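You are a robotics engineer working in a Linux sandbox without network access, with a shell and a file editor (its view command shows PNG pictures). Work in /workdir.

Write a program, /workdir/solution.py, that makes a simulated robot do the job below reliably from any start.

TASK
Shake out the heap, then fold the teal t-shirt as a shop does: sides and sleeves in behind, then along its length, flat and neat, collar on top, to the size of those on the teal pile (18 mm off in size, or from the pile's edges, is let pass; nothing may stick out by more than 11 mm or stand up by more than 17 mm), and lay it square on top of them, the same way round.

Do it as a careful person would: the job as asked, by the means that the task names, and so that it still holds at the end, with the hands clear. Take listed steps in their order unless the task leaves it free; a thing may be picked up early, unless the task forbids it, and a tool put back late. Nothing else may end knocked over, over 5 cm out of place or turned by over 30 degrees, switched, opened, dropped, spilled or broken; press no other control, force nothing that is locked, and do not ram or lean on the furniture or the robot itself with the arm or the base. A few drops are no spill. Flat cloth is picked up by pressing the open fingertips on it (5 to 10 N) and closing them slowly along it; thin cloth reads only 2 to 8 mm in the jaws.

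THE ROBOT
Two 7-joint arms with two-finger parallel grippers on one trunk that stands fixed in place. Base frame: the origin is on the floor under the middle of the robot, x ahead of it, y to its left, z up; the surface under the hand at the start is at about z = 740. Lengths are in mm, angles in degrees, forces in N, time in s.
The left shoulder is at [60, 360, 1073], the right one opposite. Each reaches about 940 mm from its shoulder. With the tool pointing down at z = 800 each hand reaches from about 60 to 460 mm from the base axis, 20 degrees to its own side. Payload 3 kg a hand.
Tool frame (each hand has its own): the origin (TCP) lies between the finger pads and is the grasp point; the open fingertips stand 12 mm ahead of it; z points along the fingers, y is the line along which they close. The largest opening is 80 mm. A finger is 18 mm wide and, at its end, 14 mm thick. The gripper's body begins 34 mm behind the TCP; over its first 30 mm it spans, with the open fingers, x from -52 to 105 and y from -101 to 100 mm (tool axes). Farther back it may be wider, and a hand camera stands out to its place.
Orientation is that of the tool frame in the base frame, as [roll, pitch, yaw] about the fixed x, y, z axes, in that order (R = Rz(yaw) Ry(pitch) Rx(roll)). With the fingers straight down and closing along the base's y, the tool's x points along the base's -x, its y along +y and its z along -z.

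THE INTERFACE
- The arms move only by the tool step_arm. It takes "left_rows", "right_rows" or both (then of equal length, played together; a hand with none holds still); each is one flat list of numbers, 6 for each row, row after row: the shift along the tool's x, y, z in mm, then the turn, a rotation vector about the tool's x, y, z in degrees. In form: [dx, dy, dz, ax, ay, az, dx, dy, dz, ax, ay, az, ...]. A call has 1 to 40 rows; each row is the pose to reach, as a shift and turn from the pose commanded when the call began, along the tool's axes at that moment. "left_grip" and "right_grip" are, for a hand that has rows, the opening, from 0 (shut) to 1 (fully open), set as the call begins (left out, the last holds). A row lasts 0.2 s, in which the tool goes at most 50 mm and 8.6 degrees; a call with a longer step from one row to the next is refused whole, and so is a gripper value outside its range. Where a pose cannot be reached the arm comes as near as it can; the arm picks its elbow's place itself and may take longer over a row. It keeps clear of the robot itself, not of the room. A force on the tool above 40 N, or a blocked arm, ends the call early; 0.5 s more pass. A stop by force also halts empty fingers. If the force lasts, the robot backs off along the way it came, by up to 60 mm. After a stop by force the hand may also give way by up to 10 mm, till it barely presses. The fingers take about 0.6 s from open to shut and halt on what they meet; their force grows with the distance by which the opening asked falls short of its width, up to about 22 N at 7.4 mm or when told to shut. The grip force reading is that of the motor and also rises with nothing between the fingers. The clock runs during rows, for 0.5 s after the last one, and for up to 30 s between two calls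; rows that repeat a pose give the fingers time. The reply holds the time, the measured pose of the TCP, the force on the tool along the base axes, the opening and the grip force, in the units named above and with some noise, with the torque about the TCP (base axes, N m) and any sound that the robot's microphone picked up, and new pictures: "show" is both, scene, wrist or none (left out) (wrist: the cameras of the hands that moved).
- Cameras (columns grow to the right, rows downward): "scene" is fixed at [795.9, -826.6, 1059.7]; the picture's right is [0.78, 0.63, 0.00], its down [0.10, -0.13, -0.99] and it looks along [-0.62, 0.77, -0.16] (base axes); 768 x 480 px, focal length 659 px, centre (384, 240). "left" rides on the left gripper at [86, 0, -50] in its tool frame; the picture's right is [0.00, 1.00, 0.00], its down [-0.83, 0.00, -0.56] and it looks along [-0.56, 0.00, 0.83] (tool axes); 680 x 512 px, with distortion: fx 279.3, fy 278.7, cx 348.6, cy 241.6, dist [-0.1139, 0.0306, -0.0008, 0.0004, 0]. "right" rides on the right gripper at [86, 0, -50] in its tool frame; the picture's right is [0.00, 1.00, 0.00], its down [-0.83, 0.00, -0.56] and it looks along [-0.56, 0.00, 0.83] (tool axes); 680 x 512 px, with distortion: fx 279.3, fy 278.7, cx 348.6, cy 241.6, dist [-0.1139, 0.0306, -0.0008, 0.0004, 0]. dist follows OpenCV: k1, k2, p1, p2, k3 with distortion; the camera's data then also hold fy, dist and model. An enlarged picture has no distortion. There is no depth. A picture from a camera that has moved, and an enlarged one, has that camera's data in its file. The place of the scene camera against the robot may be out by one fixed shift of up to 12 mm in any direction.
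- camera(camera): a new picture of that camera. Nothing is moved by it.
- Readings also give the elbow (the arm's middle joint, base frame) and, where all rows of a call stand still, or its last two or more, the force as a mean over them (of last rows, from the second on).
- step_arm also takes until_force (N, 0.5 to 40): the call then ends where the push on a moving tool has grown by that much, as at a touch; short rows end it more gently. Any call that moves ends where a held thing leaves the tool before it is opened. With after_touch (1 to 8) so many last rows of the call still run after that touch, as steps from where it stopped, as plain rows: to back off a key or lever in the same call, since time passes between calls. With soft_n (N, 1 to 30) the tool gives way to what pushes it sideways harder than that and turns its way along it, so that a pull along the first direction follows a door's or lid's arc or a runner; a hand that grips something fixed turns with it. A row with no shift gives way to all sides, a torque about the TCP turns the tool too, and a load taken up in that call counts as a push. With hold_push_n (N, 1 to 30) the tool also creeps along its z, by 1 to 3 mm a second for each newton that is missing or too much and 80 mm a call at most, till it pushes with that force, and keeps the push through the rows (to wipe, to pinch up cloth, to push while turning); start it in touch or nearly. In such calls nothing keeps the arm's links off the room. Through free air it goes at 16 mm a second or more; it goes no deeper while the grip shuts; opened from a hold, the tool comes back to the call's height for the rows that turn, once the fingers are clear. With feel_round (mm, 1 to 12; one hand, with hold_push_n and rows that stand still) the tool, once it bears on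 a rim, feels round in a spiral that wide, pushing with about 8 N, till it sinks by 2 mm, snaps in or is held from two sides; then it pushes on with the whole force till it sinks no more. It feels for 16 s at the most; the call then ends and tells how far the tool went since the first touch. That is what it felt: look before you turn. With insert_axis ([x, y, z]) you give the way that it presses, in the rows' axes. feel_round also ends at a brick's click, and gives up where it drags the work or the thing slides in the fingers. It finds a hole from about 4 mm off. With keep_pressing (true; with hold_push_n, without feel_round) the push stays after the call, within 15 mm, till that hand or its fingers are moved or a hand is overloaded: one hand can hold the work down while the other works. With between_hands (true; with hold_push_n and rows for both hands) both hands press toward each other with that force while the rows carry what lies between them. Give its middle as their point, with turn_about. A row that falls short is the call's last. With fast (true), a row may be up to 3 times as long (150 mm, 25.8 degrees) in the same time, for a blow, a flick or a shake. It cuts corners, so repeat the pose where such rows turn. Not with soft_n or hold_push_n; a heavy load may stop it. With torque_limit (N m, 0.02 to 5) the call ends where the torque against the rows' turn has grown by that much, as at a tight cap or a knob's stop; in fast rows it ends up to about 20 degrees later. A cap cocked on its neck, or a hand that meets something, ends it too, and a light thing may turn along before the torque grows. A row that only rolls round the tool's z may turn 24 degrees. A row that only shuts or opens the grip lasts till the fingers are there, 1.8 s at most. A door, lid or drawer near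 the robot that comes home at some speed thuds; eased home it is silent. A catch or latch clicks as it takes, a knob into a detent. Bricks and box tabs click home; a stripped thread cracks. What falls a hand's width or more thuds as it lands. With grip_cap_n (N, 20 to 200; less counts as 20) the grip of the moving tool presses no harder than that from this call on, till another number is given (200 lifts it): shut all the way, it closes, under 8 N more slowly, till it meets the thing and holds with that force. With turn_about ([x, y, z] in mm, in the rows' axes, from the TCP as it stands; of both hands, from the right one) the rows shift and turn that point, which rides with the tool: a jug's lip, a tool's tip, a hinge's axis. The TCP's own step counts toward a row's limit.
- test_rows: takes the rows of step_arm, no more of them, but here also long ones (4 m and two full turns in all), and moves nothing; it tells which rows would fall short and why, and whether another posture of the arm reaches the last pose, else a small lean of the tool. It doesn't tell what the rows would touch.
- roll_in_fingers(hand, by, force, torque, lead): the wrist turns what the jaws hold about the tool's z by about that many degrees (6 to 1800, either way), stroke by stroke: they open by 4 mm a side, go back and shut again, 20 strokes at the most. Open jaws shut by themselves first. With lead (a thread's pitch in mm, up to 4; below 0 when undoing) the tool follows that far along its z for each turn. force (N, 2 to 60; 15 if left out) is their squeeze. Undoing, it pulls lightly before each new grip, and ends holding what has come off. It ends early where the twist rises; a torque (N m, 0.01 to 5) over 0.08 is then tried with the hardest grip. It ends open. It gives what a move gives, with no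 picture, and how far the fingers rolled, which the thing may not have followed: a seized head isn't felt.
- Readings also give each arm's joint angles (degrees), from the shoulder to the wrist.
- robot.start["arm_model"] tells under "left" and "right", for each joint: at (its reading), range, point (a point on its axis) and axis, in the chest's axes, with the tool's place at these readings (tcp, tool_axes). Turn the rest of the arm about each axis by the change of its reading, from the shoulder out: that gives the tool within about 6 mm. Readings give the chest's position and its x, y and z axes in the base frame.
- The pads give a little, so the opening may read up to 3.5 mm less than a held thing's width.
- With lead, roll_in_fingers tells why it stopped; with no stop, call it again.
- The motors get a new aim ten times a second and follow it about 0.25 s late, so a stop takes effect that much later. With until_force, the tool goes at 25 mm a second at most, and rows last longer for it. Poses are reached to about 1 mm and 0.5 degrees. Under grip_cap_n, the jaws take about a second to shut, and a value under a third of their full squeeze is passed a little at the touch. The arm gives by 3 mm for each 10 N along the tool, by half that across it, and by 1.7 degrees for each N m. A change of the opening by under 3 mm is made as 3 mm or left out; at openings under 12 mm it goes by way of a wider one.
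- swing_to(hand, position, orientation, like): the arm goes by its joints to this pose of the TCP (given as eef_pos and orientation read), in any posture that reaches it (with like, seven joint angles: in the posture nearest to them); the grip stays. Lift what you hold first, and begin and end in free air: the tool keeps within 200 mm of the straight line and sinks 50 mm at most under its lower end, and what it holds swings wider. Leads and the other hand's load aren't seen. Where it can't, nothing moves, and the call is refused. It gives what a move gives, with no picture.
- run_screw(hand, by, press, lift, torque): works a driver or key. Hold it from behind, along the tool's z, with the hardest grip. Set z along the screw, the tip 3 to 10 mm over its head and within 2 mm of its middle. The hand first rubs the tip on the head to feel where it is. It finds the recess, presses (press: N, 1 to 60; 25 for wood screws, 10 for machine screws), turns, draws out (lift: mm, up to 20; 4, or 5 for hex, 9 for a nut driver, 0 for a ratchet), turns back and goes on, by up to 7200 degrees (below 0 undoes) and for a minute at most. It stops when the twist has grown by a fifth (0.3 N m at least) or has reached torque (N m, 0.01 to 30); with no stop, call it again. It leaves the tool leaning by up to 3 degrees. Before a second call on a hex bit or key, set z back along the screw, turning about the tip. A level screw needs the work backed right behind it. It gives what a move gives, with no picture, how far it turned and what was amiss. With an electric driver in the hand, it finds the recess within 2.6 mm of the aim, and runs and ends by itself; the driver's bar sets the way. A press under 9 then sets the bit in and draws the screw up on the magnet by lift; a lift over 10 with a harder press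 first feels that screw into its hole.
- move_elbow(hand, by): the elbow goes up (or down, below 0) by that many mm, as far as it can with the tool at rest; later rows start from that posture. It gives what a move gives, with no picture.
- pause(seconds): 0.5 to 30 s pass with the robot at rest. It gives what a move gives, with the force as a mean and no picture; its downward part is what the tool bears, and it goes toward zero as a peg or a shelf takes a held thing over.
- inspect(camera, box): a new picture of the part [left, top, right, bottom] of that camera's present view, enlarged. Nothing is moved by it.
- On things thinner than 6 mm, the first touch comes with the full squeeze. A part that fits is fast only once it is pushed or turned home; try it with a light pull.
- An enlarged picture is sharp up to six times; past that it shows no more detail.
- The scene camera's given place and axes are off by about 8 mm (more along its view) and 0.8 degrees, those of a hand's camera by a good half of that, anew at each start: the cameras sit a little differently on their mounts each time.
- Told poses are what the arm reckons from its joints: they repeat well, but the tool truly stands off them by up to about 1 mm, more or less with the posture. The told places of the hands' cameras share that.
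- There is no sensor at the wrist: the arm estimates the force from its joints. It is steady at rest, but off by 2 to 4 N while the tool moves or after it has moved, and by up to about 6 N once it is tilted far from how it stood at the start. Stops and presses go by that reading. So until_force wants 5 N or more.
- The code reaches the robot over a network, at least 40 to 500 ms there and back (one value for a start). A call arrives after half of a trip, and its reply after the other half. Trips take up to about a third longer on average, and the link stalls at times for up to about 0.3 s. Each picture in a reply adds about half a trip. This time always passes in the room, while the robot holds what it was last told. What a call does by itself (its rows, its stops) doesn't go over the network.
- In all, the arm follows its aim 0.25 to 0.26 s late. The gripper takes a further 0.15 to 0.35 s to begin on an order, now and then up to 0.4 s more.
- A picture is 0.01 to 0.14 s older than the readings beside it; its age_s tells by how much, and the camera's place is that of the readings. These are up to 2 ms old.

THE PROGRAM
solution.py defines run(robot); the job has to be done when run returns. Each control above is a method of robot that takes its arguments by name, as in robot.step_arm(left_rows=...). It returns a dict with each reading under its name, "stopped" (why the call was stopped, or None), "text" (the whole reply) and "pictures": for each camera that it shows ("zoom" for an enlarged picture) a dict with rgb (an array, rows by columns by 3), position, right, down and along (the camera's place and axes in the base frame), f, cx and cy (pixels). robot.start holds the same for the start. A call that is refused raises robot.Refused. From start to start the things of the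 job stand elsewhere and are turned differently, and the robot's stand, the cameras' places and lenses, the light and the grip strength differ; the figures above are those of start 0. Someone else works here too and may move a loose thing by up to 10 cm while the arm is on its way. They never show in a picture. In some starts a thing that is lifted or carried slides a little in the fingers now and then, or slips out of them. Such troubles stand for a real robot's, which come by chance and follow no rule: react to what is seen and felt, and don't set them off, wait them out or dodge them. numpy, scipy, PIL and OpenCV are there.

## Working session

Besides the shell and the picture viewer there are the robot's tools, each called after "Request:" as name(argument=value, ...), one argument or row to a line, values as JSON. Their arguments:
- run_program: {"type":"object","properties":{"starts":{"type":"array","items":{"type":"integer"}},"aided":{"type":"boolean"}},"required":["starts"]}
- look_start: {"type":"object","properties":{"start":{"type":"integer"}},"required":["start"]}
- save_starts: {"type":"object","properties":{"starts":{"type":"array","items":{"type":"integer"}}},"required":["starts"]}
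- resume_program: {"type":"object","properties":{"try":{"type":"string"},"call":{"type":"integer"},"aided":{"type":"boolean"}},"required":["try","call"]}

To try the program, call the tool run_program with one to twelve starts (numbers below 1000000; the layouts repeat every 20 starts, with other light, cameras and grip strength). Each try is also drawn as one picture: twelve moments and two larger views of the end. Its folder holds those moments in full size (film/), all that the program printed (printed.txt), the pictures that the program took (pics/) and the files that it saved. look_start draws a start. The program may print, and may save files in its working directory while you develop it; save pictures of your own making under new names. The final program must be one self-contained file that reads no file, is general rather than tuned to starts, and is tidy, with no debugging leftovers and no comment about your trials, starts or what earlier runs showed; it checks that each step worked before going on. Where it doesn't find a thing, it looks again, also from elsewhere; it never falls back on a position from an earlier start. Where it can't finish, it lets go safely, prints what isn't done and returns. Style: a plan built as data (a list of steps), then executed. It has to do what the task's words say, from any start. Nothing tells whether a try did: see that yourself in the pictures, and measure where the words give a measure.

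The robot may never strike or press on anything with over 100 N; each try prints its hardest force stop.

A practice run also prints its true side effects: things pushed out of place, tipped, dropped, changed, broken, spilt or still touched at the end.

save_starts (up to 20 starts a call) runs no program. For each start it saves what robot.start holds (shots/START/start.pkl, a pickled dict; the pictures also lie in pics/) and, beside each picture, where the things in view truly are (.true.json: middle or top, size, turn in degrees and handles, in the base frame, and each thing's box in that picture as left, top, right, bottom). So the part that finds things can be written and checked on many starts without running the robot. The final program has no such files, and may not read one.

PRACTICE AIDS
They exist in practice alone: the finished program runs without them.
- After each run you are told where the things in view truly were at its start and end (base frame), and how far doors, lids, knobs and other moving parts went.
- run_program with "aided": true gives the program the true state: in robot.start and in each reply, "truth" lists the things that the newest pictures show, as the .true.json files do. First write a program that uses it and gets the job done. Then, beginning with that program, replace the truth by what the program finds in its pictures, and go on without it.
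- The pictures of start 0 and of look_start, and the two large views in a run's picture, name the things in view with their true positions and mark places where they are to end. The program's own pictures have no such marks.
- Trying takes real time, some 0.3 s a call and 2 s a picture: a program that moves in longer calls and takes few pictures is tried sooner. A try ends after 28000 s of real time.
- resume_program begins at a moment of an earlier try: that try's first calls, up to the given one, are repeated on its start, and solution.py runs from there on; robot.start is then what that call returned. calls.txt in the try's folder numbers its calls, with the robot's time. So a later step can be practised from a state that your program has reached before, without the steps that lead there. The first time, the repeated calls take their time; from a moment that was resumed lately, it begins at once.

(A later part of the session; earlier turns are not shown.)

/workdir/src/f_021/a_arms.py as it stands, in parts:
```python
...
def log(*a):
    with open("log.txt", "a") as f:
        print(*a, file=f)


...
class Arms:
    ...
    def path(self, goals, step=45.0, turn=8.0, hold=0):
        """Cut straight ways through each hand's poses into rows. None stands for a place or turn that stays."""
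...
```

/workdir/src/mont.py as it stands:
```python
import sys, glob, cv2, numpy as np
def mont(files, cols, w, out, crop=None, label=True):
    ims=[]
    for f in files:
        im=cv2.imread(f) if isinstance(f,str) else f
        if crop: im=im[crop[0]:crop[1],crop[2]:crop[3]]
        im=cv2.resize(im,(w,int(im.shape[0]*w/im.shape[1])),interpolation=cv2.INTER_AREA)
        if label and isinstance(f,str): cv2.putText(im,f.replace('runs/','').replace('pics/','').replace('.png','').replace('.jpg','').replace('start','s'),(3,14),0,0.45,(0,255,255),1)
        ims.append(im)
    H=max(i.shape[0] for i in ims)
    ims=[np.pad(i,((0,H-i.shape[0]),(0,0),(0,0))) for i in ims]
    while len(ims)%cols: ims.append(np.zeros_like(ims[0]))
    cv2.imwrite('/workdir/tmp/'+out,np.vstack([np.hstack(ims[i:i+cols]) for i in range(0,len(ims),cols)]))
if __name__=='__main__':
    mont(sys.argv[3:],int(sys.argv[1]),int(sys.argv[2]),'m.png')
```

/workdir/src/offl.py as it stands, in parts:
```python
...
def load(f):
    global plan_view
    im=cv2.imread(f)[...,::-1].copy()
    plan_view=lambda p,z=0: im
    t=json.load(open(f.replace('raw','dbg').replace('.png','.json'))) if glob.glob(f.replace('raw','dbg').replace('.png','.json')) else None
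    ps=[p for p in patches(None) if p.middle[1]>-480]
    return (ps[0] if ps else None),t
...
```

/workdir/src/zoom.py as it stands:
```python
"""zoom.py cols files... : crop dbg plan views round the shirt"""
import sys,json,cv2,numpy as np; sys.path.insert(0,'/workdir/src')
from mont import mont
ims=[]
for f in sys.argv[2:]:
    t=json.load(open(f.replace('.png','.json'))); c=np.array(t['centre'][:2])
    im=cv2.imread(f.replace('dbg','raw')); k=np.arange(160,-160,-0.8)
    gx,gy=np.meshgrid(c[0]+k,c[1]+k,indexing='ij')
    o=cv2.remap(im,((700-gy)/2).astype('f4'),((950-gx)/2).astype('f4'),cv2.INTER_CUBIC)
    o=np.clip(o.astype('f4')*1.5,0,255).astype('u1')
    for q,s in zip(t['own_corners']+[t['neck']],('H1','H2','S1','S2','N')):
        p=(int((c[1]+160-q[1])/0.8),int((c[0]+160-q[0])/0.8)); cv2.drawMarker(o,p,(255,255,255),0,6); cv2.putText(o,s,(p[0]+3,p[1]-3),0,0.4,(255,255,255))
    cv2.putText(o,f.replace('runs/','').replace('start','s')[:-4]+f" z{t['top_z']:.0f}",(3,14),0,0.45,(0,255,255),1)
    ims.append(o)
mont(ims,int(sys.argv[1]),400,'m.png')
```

View /workdir/tmp/m.png

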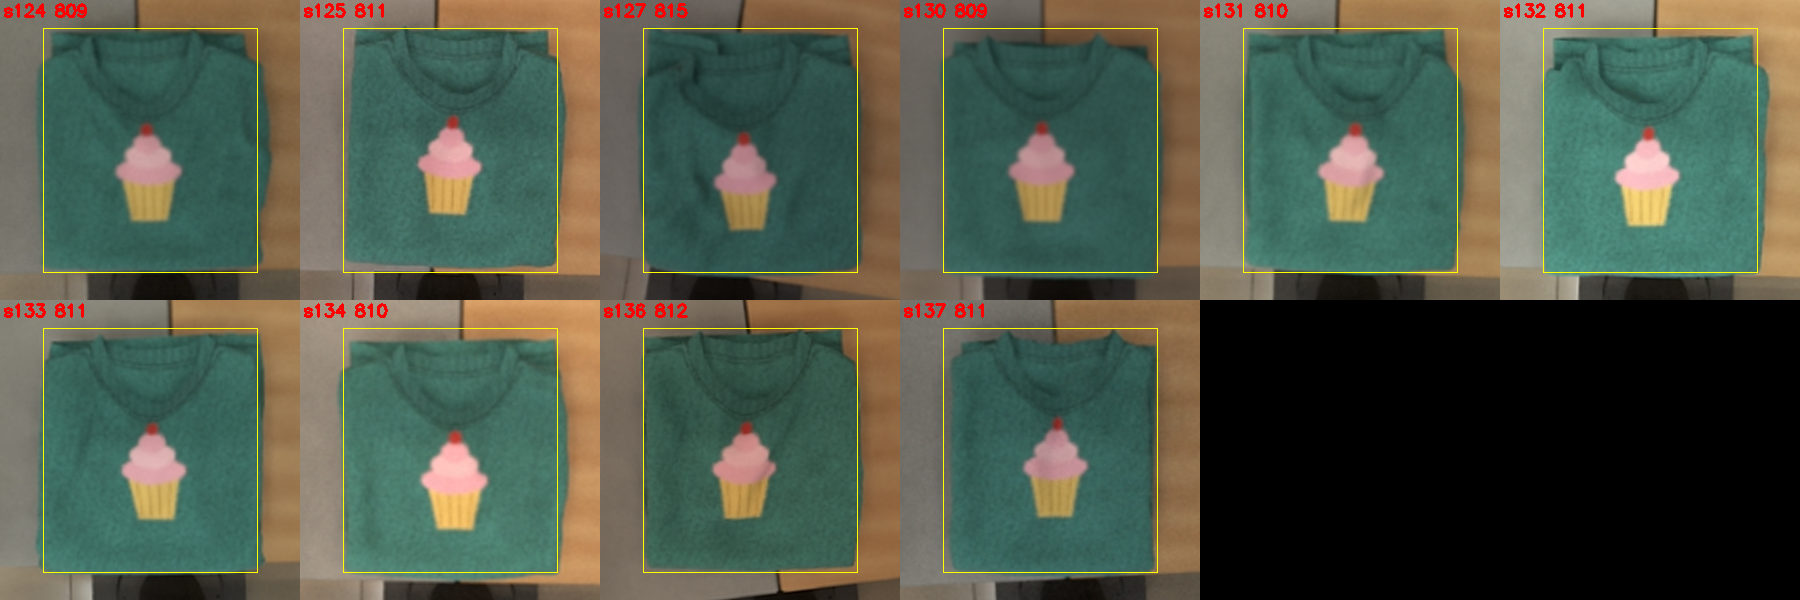

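```bash
cd /workdir; grep "^STATE" runs/028_start129/log.txt; for s in 124 130 133 136; do echo == $s; grep -B7 -A3 "^#.*passed its limit" runs/028_start$s/log.txt | cut -c1-175; done
```

```text
STATE diagonal area 96552.0 w249-464 m7.4 L257 r226,259 False print False
STATE sleeves area 132032.0 w318-364 m7.5 L391 r209,217 False print False
STATE hem area 163984.0 w338-346 m2.3 L483 r174,263 True print False
STATE hem area 164960.0 w344-348 m1.8 L479 r181,230 True print False
STATE hem area 163072.0 w340-346 m1.5 L478 r182,219 True print False
STATE hem area 160344.0 w336-338 m1.6 L475 r182,223 True print False
STATE hem area 160168.0 w336-342 m3.3 L480 r185,213 True print False
STATE hem area 157128.0 w330-336 m3.8 L476 r187,213 True print False
STATE hem area 161296.0 w336-342 m4.0 L483 r187,210 True print False
STATE hem area 161132.0 w336-342 m4.4 L483 r181,212 True print False
STATE hem area 163564.0 w340-342 m2.2 L484 r190,219 True print False
STATE hem area 159452.0 w327-332 m1.8 L480 r195,213 True print False
== 124
   l p=[452.6, 211.8, 762.2] err=0.5/0.2 F=[-1.0, -0.2, 0.4] w=48.1 q=[-6, 24, 19, 148, -38, 13, 6]
   r p=[722.2, -174.0, 761.6] err=0.4/0.1 F=[0.0, -0.2, -2.7] w=48.1 q=[26, 50, -12, 91, 14, 40, -106]
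#251 pinch:6  t=772.5 wall=3910 stop=None
   l p=[452.2, 211.9, 754.4] err=7.7/0.2 F=[-0.3, -0.9, 4.5] w=47.8 q=[-4, 25, 17, 147, -40, 11, 8]
   r p=[722.8, -173.3, 752.6] err=9.2/0.1 F=[-2.8, -0.5, 8.4] w=48.4 q=[26, 52, -11, 90, 14, 39, -105]
#252 pinch:10  t=773.5 wall=3915 stop=None
   r p=[722.7, -173.4, 752.6] err=1.8/0.1 F=[0.1, 0.3, 1.8] w=48.1 q=[26, 52, -11, 90, 14, 39, -105]
#253 pinch:13  t=775.2 wall=3925 stop=stopped in row 1 (right hand): the force on the tool passed its limit at 40 N (the readings are from after the stop); the commanded pose 
   l p=[453.3, 212.5, 754.4] err=1.4/0.5 F=[0.2, 1.2, 3.7] w=8.3 q=[-4, 25, 16, 147, -40, 11, 8]
   r p=[722.2, -173.6, 752.7] err=1.0/0.2 F=[-0.2, 0.5, -2.4] w=4.2 q=[26, 51, -11, 91, 14, 39, -105]
TROUBLE stopped in row 1 (right hand): the force on the tool passed its limit at 40 N (the readings are from after the stop); the commanded pose is now the measured one
== 130
   l p=[734.0, 270.3, 762.0] err=0.3/0.2 F=[2.0, 0.5, -2.0] w=47.9 q=[-6, 50, 15, 93, -18, 39, -97]
   r p=[438.7, -81.1, 761.7] err=0.6/0.2 F=[1.2, 0.7, 0.2] w=47.6 q=[27, 26, 7, 140, -13, 14, 11]
#40 pinch:6  t=112.6 wall=688 stop=None
   l p=[734.3, 270.0, 752.1] err=9.9/0.1 F=[-2.5, 1.6, 5.3] w=48.6 q=[-5, 51, 14, 92, -18, 39, -97]
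   r p=[438.6, -81.3, 754.6] err=7.2/0.3 F=[-1.7, 0.2, 7.6] w=47.6 q=[28, 27, 6, 140, -13, 13, 11]
#41 pinch:10  t=113.5 wall=695 stop=None
   l p=[734.4, 269.9, 752.1] err=2.2/0.1 F=[0.9, 1.1, 0.4] w=47.9 q=[-5, 51, 14, 92, -18, 39, -97]
#42 pinch:13  t=115.2 wall=708 stop=stopped in row 1 (left hand): the force on the tool passed its limit at 40 N (the readings are from after the stop); the commanded pose is 
   l p=[733.8, 270.3, 752.3] err=1.1/0.1 F=[0.2, 1.2, -1.4] w=8.4 q=[-5, 51, 14, 93, -18, 39, -97]
   r p=[439.9, -81.1, 755.2] err=2.3/0.5 F=[0.3, 0.8, 2.4] w=10.1 q=[28, 27, 6, 140, -13, 13, 11]
TROUBLE stopped in row 1 (left hand): the force on the tool passed its limit at 40 N (the readings are from after the stop); the commanded pose is now the measured one
--
   next tip [[714.0, -256.0]]
#48 pinch:5  t=134.7 wall=764 stop=None
   r p=[712.2, -240.6, 761.5] err=0.8/0.1 F=[-0.3, 0.5, -0.5] w=47.9 q=[13, 46, -3, 98, 4, 36, 90]
#49 pinch:6  t=136.5 wall=770 stop=None
   r p=[713.0, -240.7, 752.3] err=9.4/0.1 F=[-1.6, 1.0, 7.7] w=48.3 q=[13, 47, -3, 98, 4, 35, 90]
#50 pinch:10  t=137.4 wall=773 stop=None
   r p=[711.9, -240.8, 752.4] err=2.4/0.1 F=[-0.2, 1.0, 0.4] w=47.9 q=[13, 47, -3, 98, 4, 35, 90]
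#51 pinch:13  t=138.7 wall=780 stop=stopped in row 1 (right hand): the force on the tool passed its limit at 40 N (the readings are from after the stop); the commanded pose is
   r p=[711.9, -240.7, 752.4] err=1.0/0.0 F=[0.8, 0.4, 2.5] w=4.2 q=[13, 47, -3, 98, 4, 35, 90]
TROUBLE stopped in row 1 (right hand): the force on the tool passed its limit at 40 N (the readings are from after the stop); the commanded pose is now the measured one
#52 let_go:1  t=141.8 wall=792 stop=None
== 133
#19 take_tail:7  t=57.4 wall=260 stop=None
   r p=[480.8, -378.5, 789.8] err=1.7/0.2 F=[-2.9, -1.7, 1.8] w=7.0 q=[3, 16, -4, 151, 5, 13, -7]
   l p=[480.2, 149.7, 1299.6] err=0.5/0.2 F=[0.7, 0.7, 0.4] w=80.1 q=[4, -3, 18, 85, 8, 113, 24]
#21 pinch:5  t=62.5 wall=310 stop=None
   l p=[549.4, -148.7, 761.8] err=1.5/0.3 F=[1.3, 1.1, 0.0] w=48.1 q=[37, 53, 11, 86, -12, 43, 111]
#22 pinch:6  t=64.2 wall=327 stop=None
   l p=[550.1, -149.7, 754.2] err=7.7/0.3 F=[-2.1, 0.8, 7.4] w=47.8 q=[37, 54, 10, 85, -12, 42, 111]
#23 pinch:13  t=66.2 wall=346 stop=stopped in row 1 (left hand): the force on the tool passed its limit at 40 N (the readings are from after the stop); the commanded pose is n
   l p=[549.1, -149.0, 752.2] err=1.7/0.1 F=[-1.5, 1.9, 2.6] w=3.9 q=[38, 54, 10, 85, -12, 42, 111]
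FAILED shake out the heap stopped in row 1 (left hand): the force on the tool passed its limit at 40 N (the readings are from after the stop); the commanded pose is now the me
#24 let_go:1  t=69.4 wall=374 stop=None
--
#94 shake:4  t=300.6 wall=2046 stop=None
   r p=[427.6, 49.4, 1348.8] err=1.2/0.3 F=[-2.9, -1.7, -1.1] w=3.6 q=[63, 5, -16, 71, 1, 104, 47]
#95 take_tail:7  t=305.4 wall=2086 stop=None
   r p=[480.0, -380.8, 789.3] err=1.1/0.2 F=[-1.3, 0.7, 3.0] w=3.6 q=[28, 19, -24, 150, 31, 15, -25]
   l p=[479.9, 149.4, 1300.0] err=0.6/0.2 F=[0.1, 0.6, -0.9] w=80.1 q=[2, -2, 20, 85, 8, 113, 24]
#97 pinch:5  t=309.5 wall=2119 stop=None
   l p=[301.0, 12.6, 762.1] err=0.3/0.1 F=[1.0, 0.5, 0.0] w=48.1 q=[31, 24, 17, 147, -35, 12, 28]
#98 pinch:6  t=311.4 wall=2135 stop=stopped in row 5 (left hand): the force on the tool passed its limit at 40 N (the readings are from after the stop); the commanded pose is 
   l p=[300.7, 12.6, 752.3] err=9.8/0.1 F=[-0.1, -1.7, -0.8] w=48.1 q=[33, 25, 15, 147, -36, 11, 29]
#99 pinch:10  t=312.4 wall=2143 stop=None
   l p=[301.1, 12.7, 754.5] err=0.5/0.2 F=[0.0, 0.7, 0.3] w=48.1 q=[33, 25, 15, 147, -36, 11, 29]
== 136
   r p=[601.9, -858.0, 756.1] err=0.4/0.3 F=[0.3, -0.6, -0.5] w=80.0 q=[-46, 59, 5, 75, -5, 47, -156]
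#339 slide_pile:15  t=1010.6 wall=4776 stop=None
   r p=[431.3, -479.4, 756.9] err=0.9/0.1 F=[-0.6, -1.2, -0.1] w=80.0 q=[-20, 21, 1, 155, -4, 5, -117]
#340 slide_pile:15  t=1019.5 wall=4786 stop=stopped in row 14 (right hand): the force on the tool changed by as much as was asked; the commanded pose now lies on the row's lin
   r p=[386.9, -285.2, 755.9] err=212.7/12.1 F=[-0.7, 0.1, 0.8] w=80.0 q=[14, 18, 1, 164, 8, -1, -83]
#341 slide_pile:19  t=1020.5 wall=4787 stop=None
   r p=[388.2, -307.3, 756.4] err=0.8/0.2 F=[-1.5, 0.9, 0.4] w=80.0 q=[10, 17, 1, 164, 6, -1, -86]
#342 slide_pile:15  t=1023.0 wall=4789 stop=stopped in row 4 (right hand): the force on the tool passed its limit at 40 N (the readings are from after the stop); the commanded
   r p=[385.5, -266.3, 756.7] err=193.8/11.2 F=[0.5, -1.2, -1.9] w=80.0 q=[17, 18, 1, 163, 8, -1, -79]
#343 slide_pile:19  t=1023.8 wall=4790 stop=None
   r p=[384.5, -276.3, 756.5] err=0.7/0.2 F=[-0.5, 1.8, -0.6] w=80.0 q=[15, 18, 1, 164, 8, -2, -80]
```

```bash
cd /workdir; python3 - <<'EOF'
import sys,glob; sys.path.insert(0,'src')
from mont import mont
import cv2
fs=sorted(glob.glob('runs/028_start129/dbg*_layout.png'))
mont(fs[:12],6,330,'m.png',crop=(60,370,170,510))
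EOF
```

```text
(no output)
```

View /workdir/tmp/m.png

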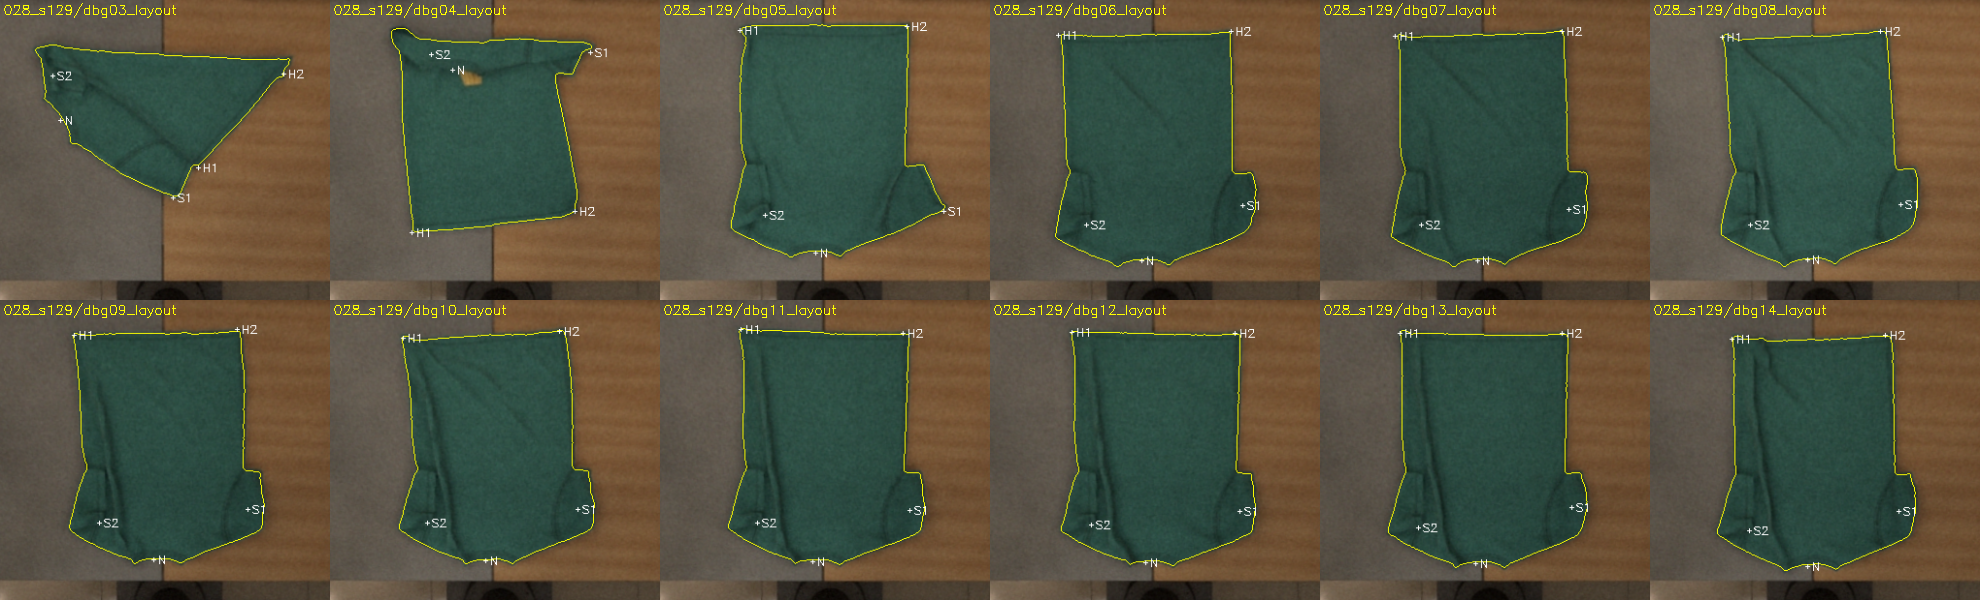

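```bash
cd /workdir; ls runs/028_start129/pics | grep png | tr '\n' ' '; python3 - <<'EOF'
import sys,glob,json; sys.path.insert(0,'src')
from mont import mont
import cv2,numpy as np
ims=[]
for k in (3,4,5,6,14):
    f=glob.glob(f'runs/028_start129/raw{k:02d}_layout.png')[0]
    t=json.load(open(f.replace('raw','dbg').replace('.png','.json'))); q=t['own_corners'][3]; print(k,t['own_corners'],t['top_z'])
    im=cv2.imread(f); r,c=int((950-q[0])/2),int((700-q[1])/2)
    v=cv2.resize(im[r-60:r+60,c-60:c+60],None,fx=4,fy=4,interpolation=cv2.INTER_CUBIC)
    v=np.clip((v.astype('f4')-25)*3.2,0,255).astype('u1'); cv2.drawMarker(v,(240,240),(255,255,255),0,8); ims.append(v)
mont(ims,5,400,'m.png')
EOF
```

```text
000_left.png 000_right.png 000_scene.png 001_left.png 001_right.png 002_left.png 002_right.png 004_left.png 004_right.png 005_left.png 005_right.png 007_left.png 007_right.png 010_right.png 012_right.png 015_right.png 025_left.png 035_right.png 050_right.png 065_right.png 079_right.png 093_right.png 108_right.png 122_right.png 136_right.png 149_right.png 161_right.png 176_right.png 188_right.png 201_right.png 3 [[484.0, -48.0, 755.0], [678.0, -225.0, 742.0], [421.0, 5.0, 745.0], [673.0, 253.0, 748.0]] 780.0
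4 [[350.0, 193.0, 742.0], [393.0, -145.0, 753.0], [723.0, -175.0, 753.0], [718.0, 153.0, 750.0]] 784.0
5 [[768.0, 197.0, 754.0], [776.0, -147.0, 758.0], [394.0, -224.0, 744.0], [387.0, 143.0, 752.0]] 764.0
6 [[757.0, 220.0, 749.0], [767.0, -136.0, 747.0], [407.0, -160.0, 741.0], [366.0, 162.0, 752.0]] 767.0
14 [[750.0, 191.0, 743.0], [757.0, -123.0, 749.0], [395.0, -152.0, 741.0], [355.0, 157.0, 754.0]] 768.0
```

View /workdir/tmp/m.png

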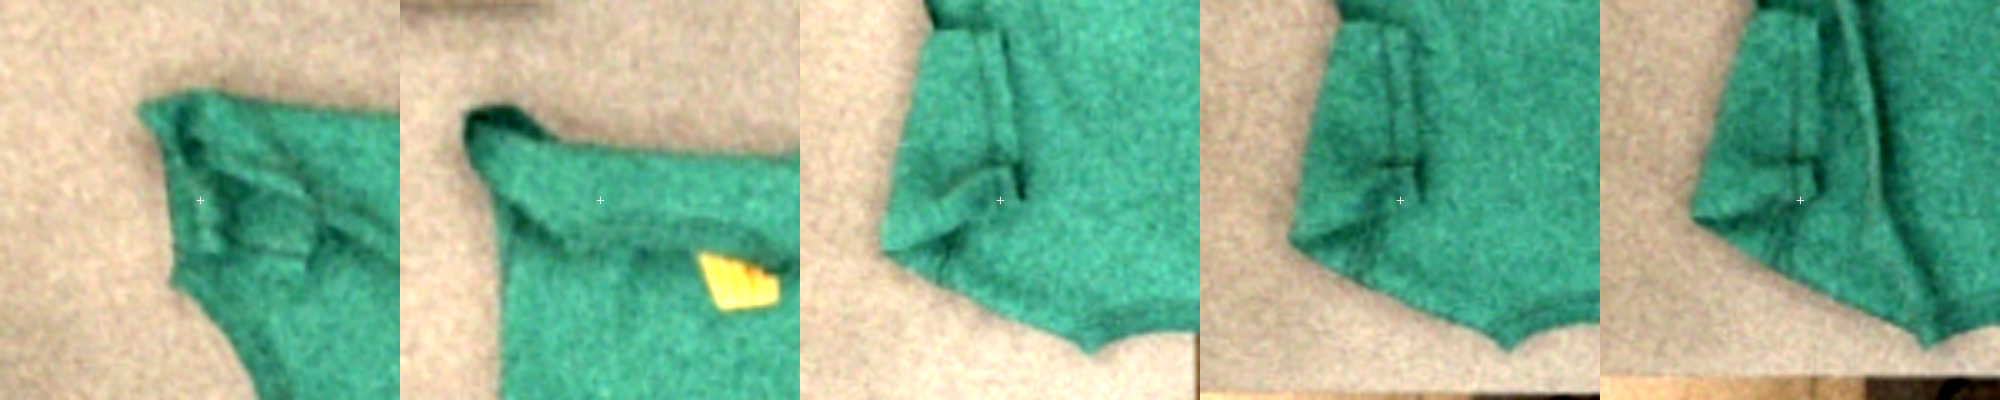

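```bash
cd /workdir; cat > src/pinchq.py <<'EOF'
import sys,glob,re,numpy as np
rows=[]
for d in sorted(sum((glob.glob(f'runs/{r}_start*') for r in sys.argv[1:]),[])):
    calls=[]
    for l in open(d+'/log.txt'):
        m=re.match(r'#(\d+) (\S+).* stop=(.*)',l)
        if m: calls.append(dict(n=m[1],f=m[2],stop=m[3][:60],h={}))
        m=re.match(r'   ([lr]) p=(\[.*?\]) err=\S+ F=(\[.*?\]) w=(\S+)',l)
        if m: calls[-1]['h'][m[1]]=(eval(m[2]),eval(m[3]),float(m[4]))
    for i,c in enumerate(calls):
        if c['f']=='pinch:6':
            nxt=calls[i+1:i+3]; up=nxt[0] if nxt[0]['f']=='pinch:10' else None; shut=nxt[1] if up else nxt[0]
            if shut['f']!='pinch:13': continue
            for h,(p,F,w) in c['h'].items():
                rows.append((d[5:],c['n'],h,p[2]-740,F[2],up['h'][h][0][2]-740 if up and h in up['h'] else None,shut['h'][h][0][2]-740,shut['h'][h][2],('left' if h=='l' else 'right') in shut['stop'],round(w),min(q[0][2] for q in c['h'].values())-740))
print(len(rows))
for r in sorted(rows,key=lambda r:r[3]):
    if r[3]<14.0 or r[8]: print(*[round(x,1) if isinstance(x,float) else x for x in r])
print(np.histogram([r[3] for r in rows],[10,13,13.6,14,14.5,15,16,18,40]))
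EOF
python3 src/pinchq.py 021 028
```

```text
531
021_start118 40 l 11.8 7.3 11.9 12.0 2.0 False 48 11.8
028_start130 40 l 12.1 5.3 12.1 12.3 8.4 True 49 12.1
028_start130 59 l 12.1 2.6 12.2 12.1 3.8 False 48 12.1
028_start136 41 l 12.1 6.1 12.1 12.4 3.8 False 48 12.1
021_start108 41 l 12.2 7.2 12.2 12.7 3.9 False 48 12.2
021_start111 28 r 12.3 1.6 14.0 14.3 3.6 False 48 12.3
028_start130 49 r 12.3 7.7 12.4 12.4 4.2 True 48 12.3
028_start131 41 l 12.3 5.3 12.3 12.3 3.0 False 48 12.3
028_start133 98 l 12.3 -0.8 14.5 14.4 3.6 False 48 12.3
028_start133 122 l 12.3 6.0 12.3 12.5 4.4 False 48 12.3
021_start115 21 l 12.4 3.9 13.2 13.4 6.8 False 48 12.4
028_start124 231 l 12.4 8.0 12.3 12.2 3.6 False 48 12.4
028_start134 40 l 12.4 4.7 12.3 12.5 4.0 False 48 12.4
028_start127 22 l 12.5 6.2 12.4 12.6 4.2 False 48 12.5
021_start116 66 r 12.6 7.8 12.6 12.9 3.4 False 48 12.6
028_start124 251 r 12.6 8.4 12.6 12.7 4.2 True 48 12.6
021_start110 40 l 12.7 3.8 12.9 13.0 3.7 False 48 12.7
021_start110 77 r 12.9 5.4 13.1 13.2 2.2 False 22 12.9
028_start122 21 l 13.1 7.2 13.3 12.6 4.2 False 48 13.1
021_start112 120 r 13.2 4.9 14.1 14.3 3.9 False 48 13.2
021_start108 119 r 13.3 4.9 13.5 13.6 2.0 False 22 13.3
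021_start112 140 r 13.3 2.6 14.6 14.7 3.5 False 48 13.3
021_start119 29 r 13.3 2.4 14.5 14.7 3.6 False 48 13.3
028_start122 57 r 13.3 7.4 13.6 13.6 4.4 False 48 13.3
028_start133 110 l 13.3 7.8 13.4 13.5 4.4 False 48 13.3
021_start108 22 l 13.4 5.9 13.6 13.6 3.1 False 48 13.4
021_start112 104 r 13.4 8.3 13.6 13.7 3.2 False 48 13.4
021_start116 21 l 13.5 6.8 13.7 13.9 4.1 False 48 13.5
028_start124 212 l 13.5 3.6 13.6 13.5 3.9 False 48 13.5
028_start134 144 l 13.6 4.9 None 13.8 6.8 False 48 13.6
021_start106 198 l 13.7 13.0 None 13.7 3.4 False 48 13.7
021_start108 83 l 13.7 5.4 None 13.7 5.0 False 48 13.7
021_start112 149 l 13.7 3.7 None 13.7 4.6 False 48 13.7
028_start130 22 l 13.8 8.7 None 13.9 3.8 False 48 13.8
028_start131 22 l 13.8 5.0 None 13.8 3.8 False 48 13.8
021_start108 41 r 13.9 6.3 None 13.6 3.6 False 48 12.2
021_start116 47 r 13.9 6.2 None 13.9 3.4 False 48 13.9
028_start122 84 l 13.9 6.3 None 13.9 4.8 False 48 13.9
028_start124 22 l 13.9 5.9 None 14.0 3.9 False 48 13.9
028_start136 22 l 13.9 4.9 None 14.2 4.4 False 48 13.9
028_start136 140 l 13.9 3.2 None 13.9 4.4 False 48 13.9
028_start133 22 l 14.2 7.4 None 12.2 3.9 True 48 14.2
(array([ 18,  11,  12,  76,  90, 101, 149,  72]), array([10. , 13. , 13.6, 14. , 14.5, 15. , 16. , 18. , 40. ]))
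```

```bash
cd /workdir; python3 src/zoom.py 5 runs/028_start124/dbg0[6-9]_*.png runs/028_start124/dbg10_*.png runs/028_start136/dbg0[6-9]_*.png runs/028_start136/dbg10_*.png  $(ls runs/028_start122/dbg*.png | tail -4) ; grep -h "^FOLD\|^PILE\|^COURSE\|^OUTLINE laid" runs/028_start12[24]/log.txt runs/028_start136/log.txt | cut -c1-200
```

```text
PILE [ 499.4 -617.4] 21.8 [([498.0, -617.0, 771.0], 22.0, 0), ([506.0, -607.0, 750.0], 20.0, 0)]
FOLD left [15.0, 14.0, 12.0, 11.0, 10.0, 8.0, 7.0, 6.0, 6.0, 4.0, 4.0, 4.0, 6.0, 6.0, 6.0, 6.0, 6.0, 4.0] 115
FOLD right [-6.0, -4.0, -2.0, -3.0, -1.0, -1.0, 0.0, 0.0, -0.0, 2.0, 1.0, 1.0, 1.0, -2.0, -2.0, -2.0, -5.0, -6.0] 102
PILE [ 527.9 -653.8] 17.2 [([529.0, -652.0, 771.0], 18.0, 0), ([538.0, -639.0, 750.0], 15.0, 0)]
FOLD left [6.0, 6.0, 7.0, 8.0, 8.0, 9.0, 10.0, 10.0, 11.0, 11.0, 10.0, 11.0, 10.0, 8.0, 9.0, 10.0, 8.0, 9.0, 10.0] 112
FOLD right [-8.0, -7.0, -8.0, -7.0, -6.0, -8.0, -6.0, -6.0, -7.0, -5.0, -7.0, -6.0, -5.0, -6.0, -5.0, -6.0, -4.0, -6.0, -7.0] 97
PILE [ 527.7 -654.1] 17.2 [([529.0, -652.0, 771.0], 18.0, 0), ([538.0, -639.0, 750.0], 15.0, 0)]
PILE [399.   33.4] -1.4 [([399.0, 34.0, 771.0], -2.0, 0), ([406.0, 29.0, 750.0], -3.0, 0)]
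COURSE [391.  35.] -2.1
OUTLINE laid [-16.6, 19.2, 12.7, 9.0] [([378.0, 38.0, 771.0], -4.0, 0), ([405.0, 29.0, 750.0], -3.0, 0)]
PILE [384.8  36.5] -3.8 [([378.0, 38.0, 771.0], -4.0, 0), ([405.0, 29.0, 750.0], -3.0, 0)]
PILE [ 520.3 -651.8] 14.6 [([515.0, -651.0, 771.0], 15.0, 0), ([543.0, -644.0, 750.0], 16.0, 0)]
FOLD left [6.0, 8.0, 9.0, 9.0, 11.0, 10.0, 10.0, 10.0, 9.0, 7.0, 7.0, 4.0, 2.0, 2.0, -1.0, -1.0, -1.0, -4.0, -4.0] 110
FOLD right [-9.0, -7.0, -5.0, -5.0, -3.0, -1.0, 1.0, 3.0, 3.0, 3.0, 3.0, 3.0, 3.0, 5.0, 5.0, 5.0, 5.0, 5.0, 1.0] 106
PILE [ 520.4 -651.7] 14.6 [([515.0, -651.0, 771.0], 15.0, 0), ([543.0, -644.0, 750.0], 16.0, 0)]
PILE [392.1  11.2] -0.6 [([387.0, 12.0, 771.0], -1.0, 0), ([410.0, 8.0, 750.0], 0.0, 0)]
COURSE [387.  12.] -0.1
OUTLINE laid [-8.2, 6.0, -1.0, 11.9] [([387.0, 12.0, 771.0], -1.0, 0), ([410.0, 8.0, 750.0], 0.0, 0)]
PILE [385.9  10.2] -0.9 [([387.0, 12.0, 771.0], -1.0, 0), ([410.0, 8.0, 750.0], 0.0, 0)]
PILE [ 516.6 -654.5] 12.3 [([517.0, -649.0, 771.0], 12.0, 0), ([539.0, -641.0, 750.0], 13.0, 0)]
PILE [ 550.1 -724.6] 27.3 [([550.0, -722.0, 771.0], 28.0, 0), ([556.0, -713.0, 750.0], 25.0, 0)]
FOLD left [-5.0, -4.0, -4.0, -2.0, -3.0, -4.0, -2.0, -1.0, 1.0, 1.0, -0.0, 1.0, 1.0, 0.0, 2.0, 1.0, 1.0, 0.0, 2.0] 104
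FOLD right [2.0, 2.0, 0.0, 0.0, 2.0, 3.0, 3.0, 3.0, 3.0, 4.0, 1.0, 2.0, 0.0, 0.0, -2.0, -1.0, -2.0, -3.0, -9.0] 104
PILE [ 550.2 -724.5] 27.3 [([550.0, -722.0, 771.0], 28.0, 0), ([556.0, -713.0, 750.0], 25.0, 0)]
PILE [406.5   4.7] -0.8 [([404.0, 7.0, 771.0], -1.0, 0), ([411.0, 1.0, 750.0], -3.0, 0)]
COURSE [394.   9.] -1.8
OUTLINE laid [4.6, 18.7, -4.6, -5.4] [([399.0, 7.0, 771.0], -2.0, 0), ([411.0, 1.0, 750.0], -3.0, 0)]
PILE [403.4   6. ] -1.5 [([399.0, 7.0, 771.0], -2.0, 0), ([411.0, 1.0, 750.0], -3.0, 0)]
PILE [ 538.1 -726.5] 25.8 [([537.0, -723.0, 771.0], 26.0, 0), ([551.0, -726.0, 750.0], 25.0, 0)]
FOLD left [-9.0, -8.0, -8.0, -7.0, -5.0, -4.0, -2.0, -2.0, -1.0, -1.0, -0.0, -1.0, -1.0, -2.0, -2.0, -0.0, 1.0, 0.0, 2.0] 104
FOLD right [6.0, 6.0, 6.0, 7.0, 6.0, 5.0, 5.0, 5.0, 5.0, 4.0, 4.0, 2.0, 2.0, 2.0, 2.0, 0.0, 0.0, -1.0, -1.0] 106
PILE [ 537.9 -726.5] 25.9 [([537.0, -723.0, 771.0], 26.0, 0), ([551.0, -726.0, 750.0], 25.0, 0)]
PILE [417.9  38.4] -6.6 [([416.0, 40.0, 771.0], -7.0, 0), ([425.0, 29.0, 750.0], -7.0, 0)]
COURSE [408.  42.] -7.1
OUTLINE laid [-5.3, 0.9, -3.2, 0.8] [([416.0, 40.0, 771.0], -7.0, 0), ([425.0, 29.0, 750.0], -7.0, 0)]
PILE [415.5  38.7] -6.5 [([416.0, 40.0, 771.0], -7.0, 0), ([425.0, 29.0, 750.0], -7.0, 0)]
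PILE [ 531.  -730.3] 24.6 [([532.0, -725.0, 771.0], 24.0, 0), ([542.0, -726.0, 750.0], 24.0, 0)]
```

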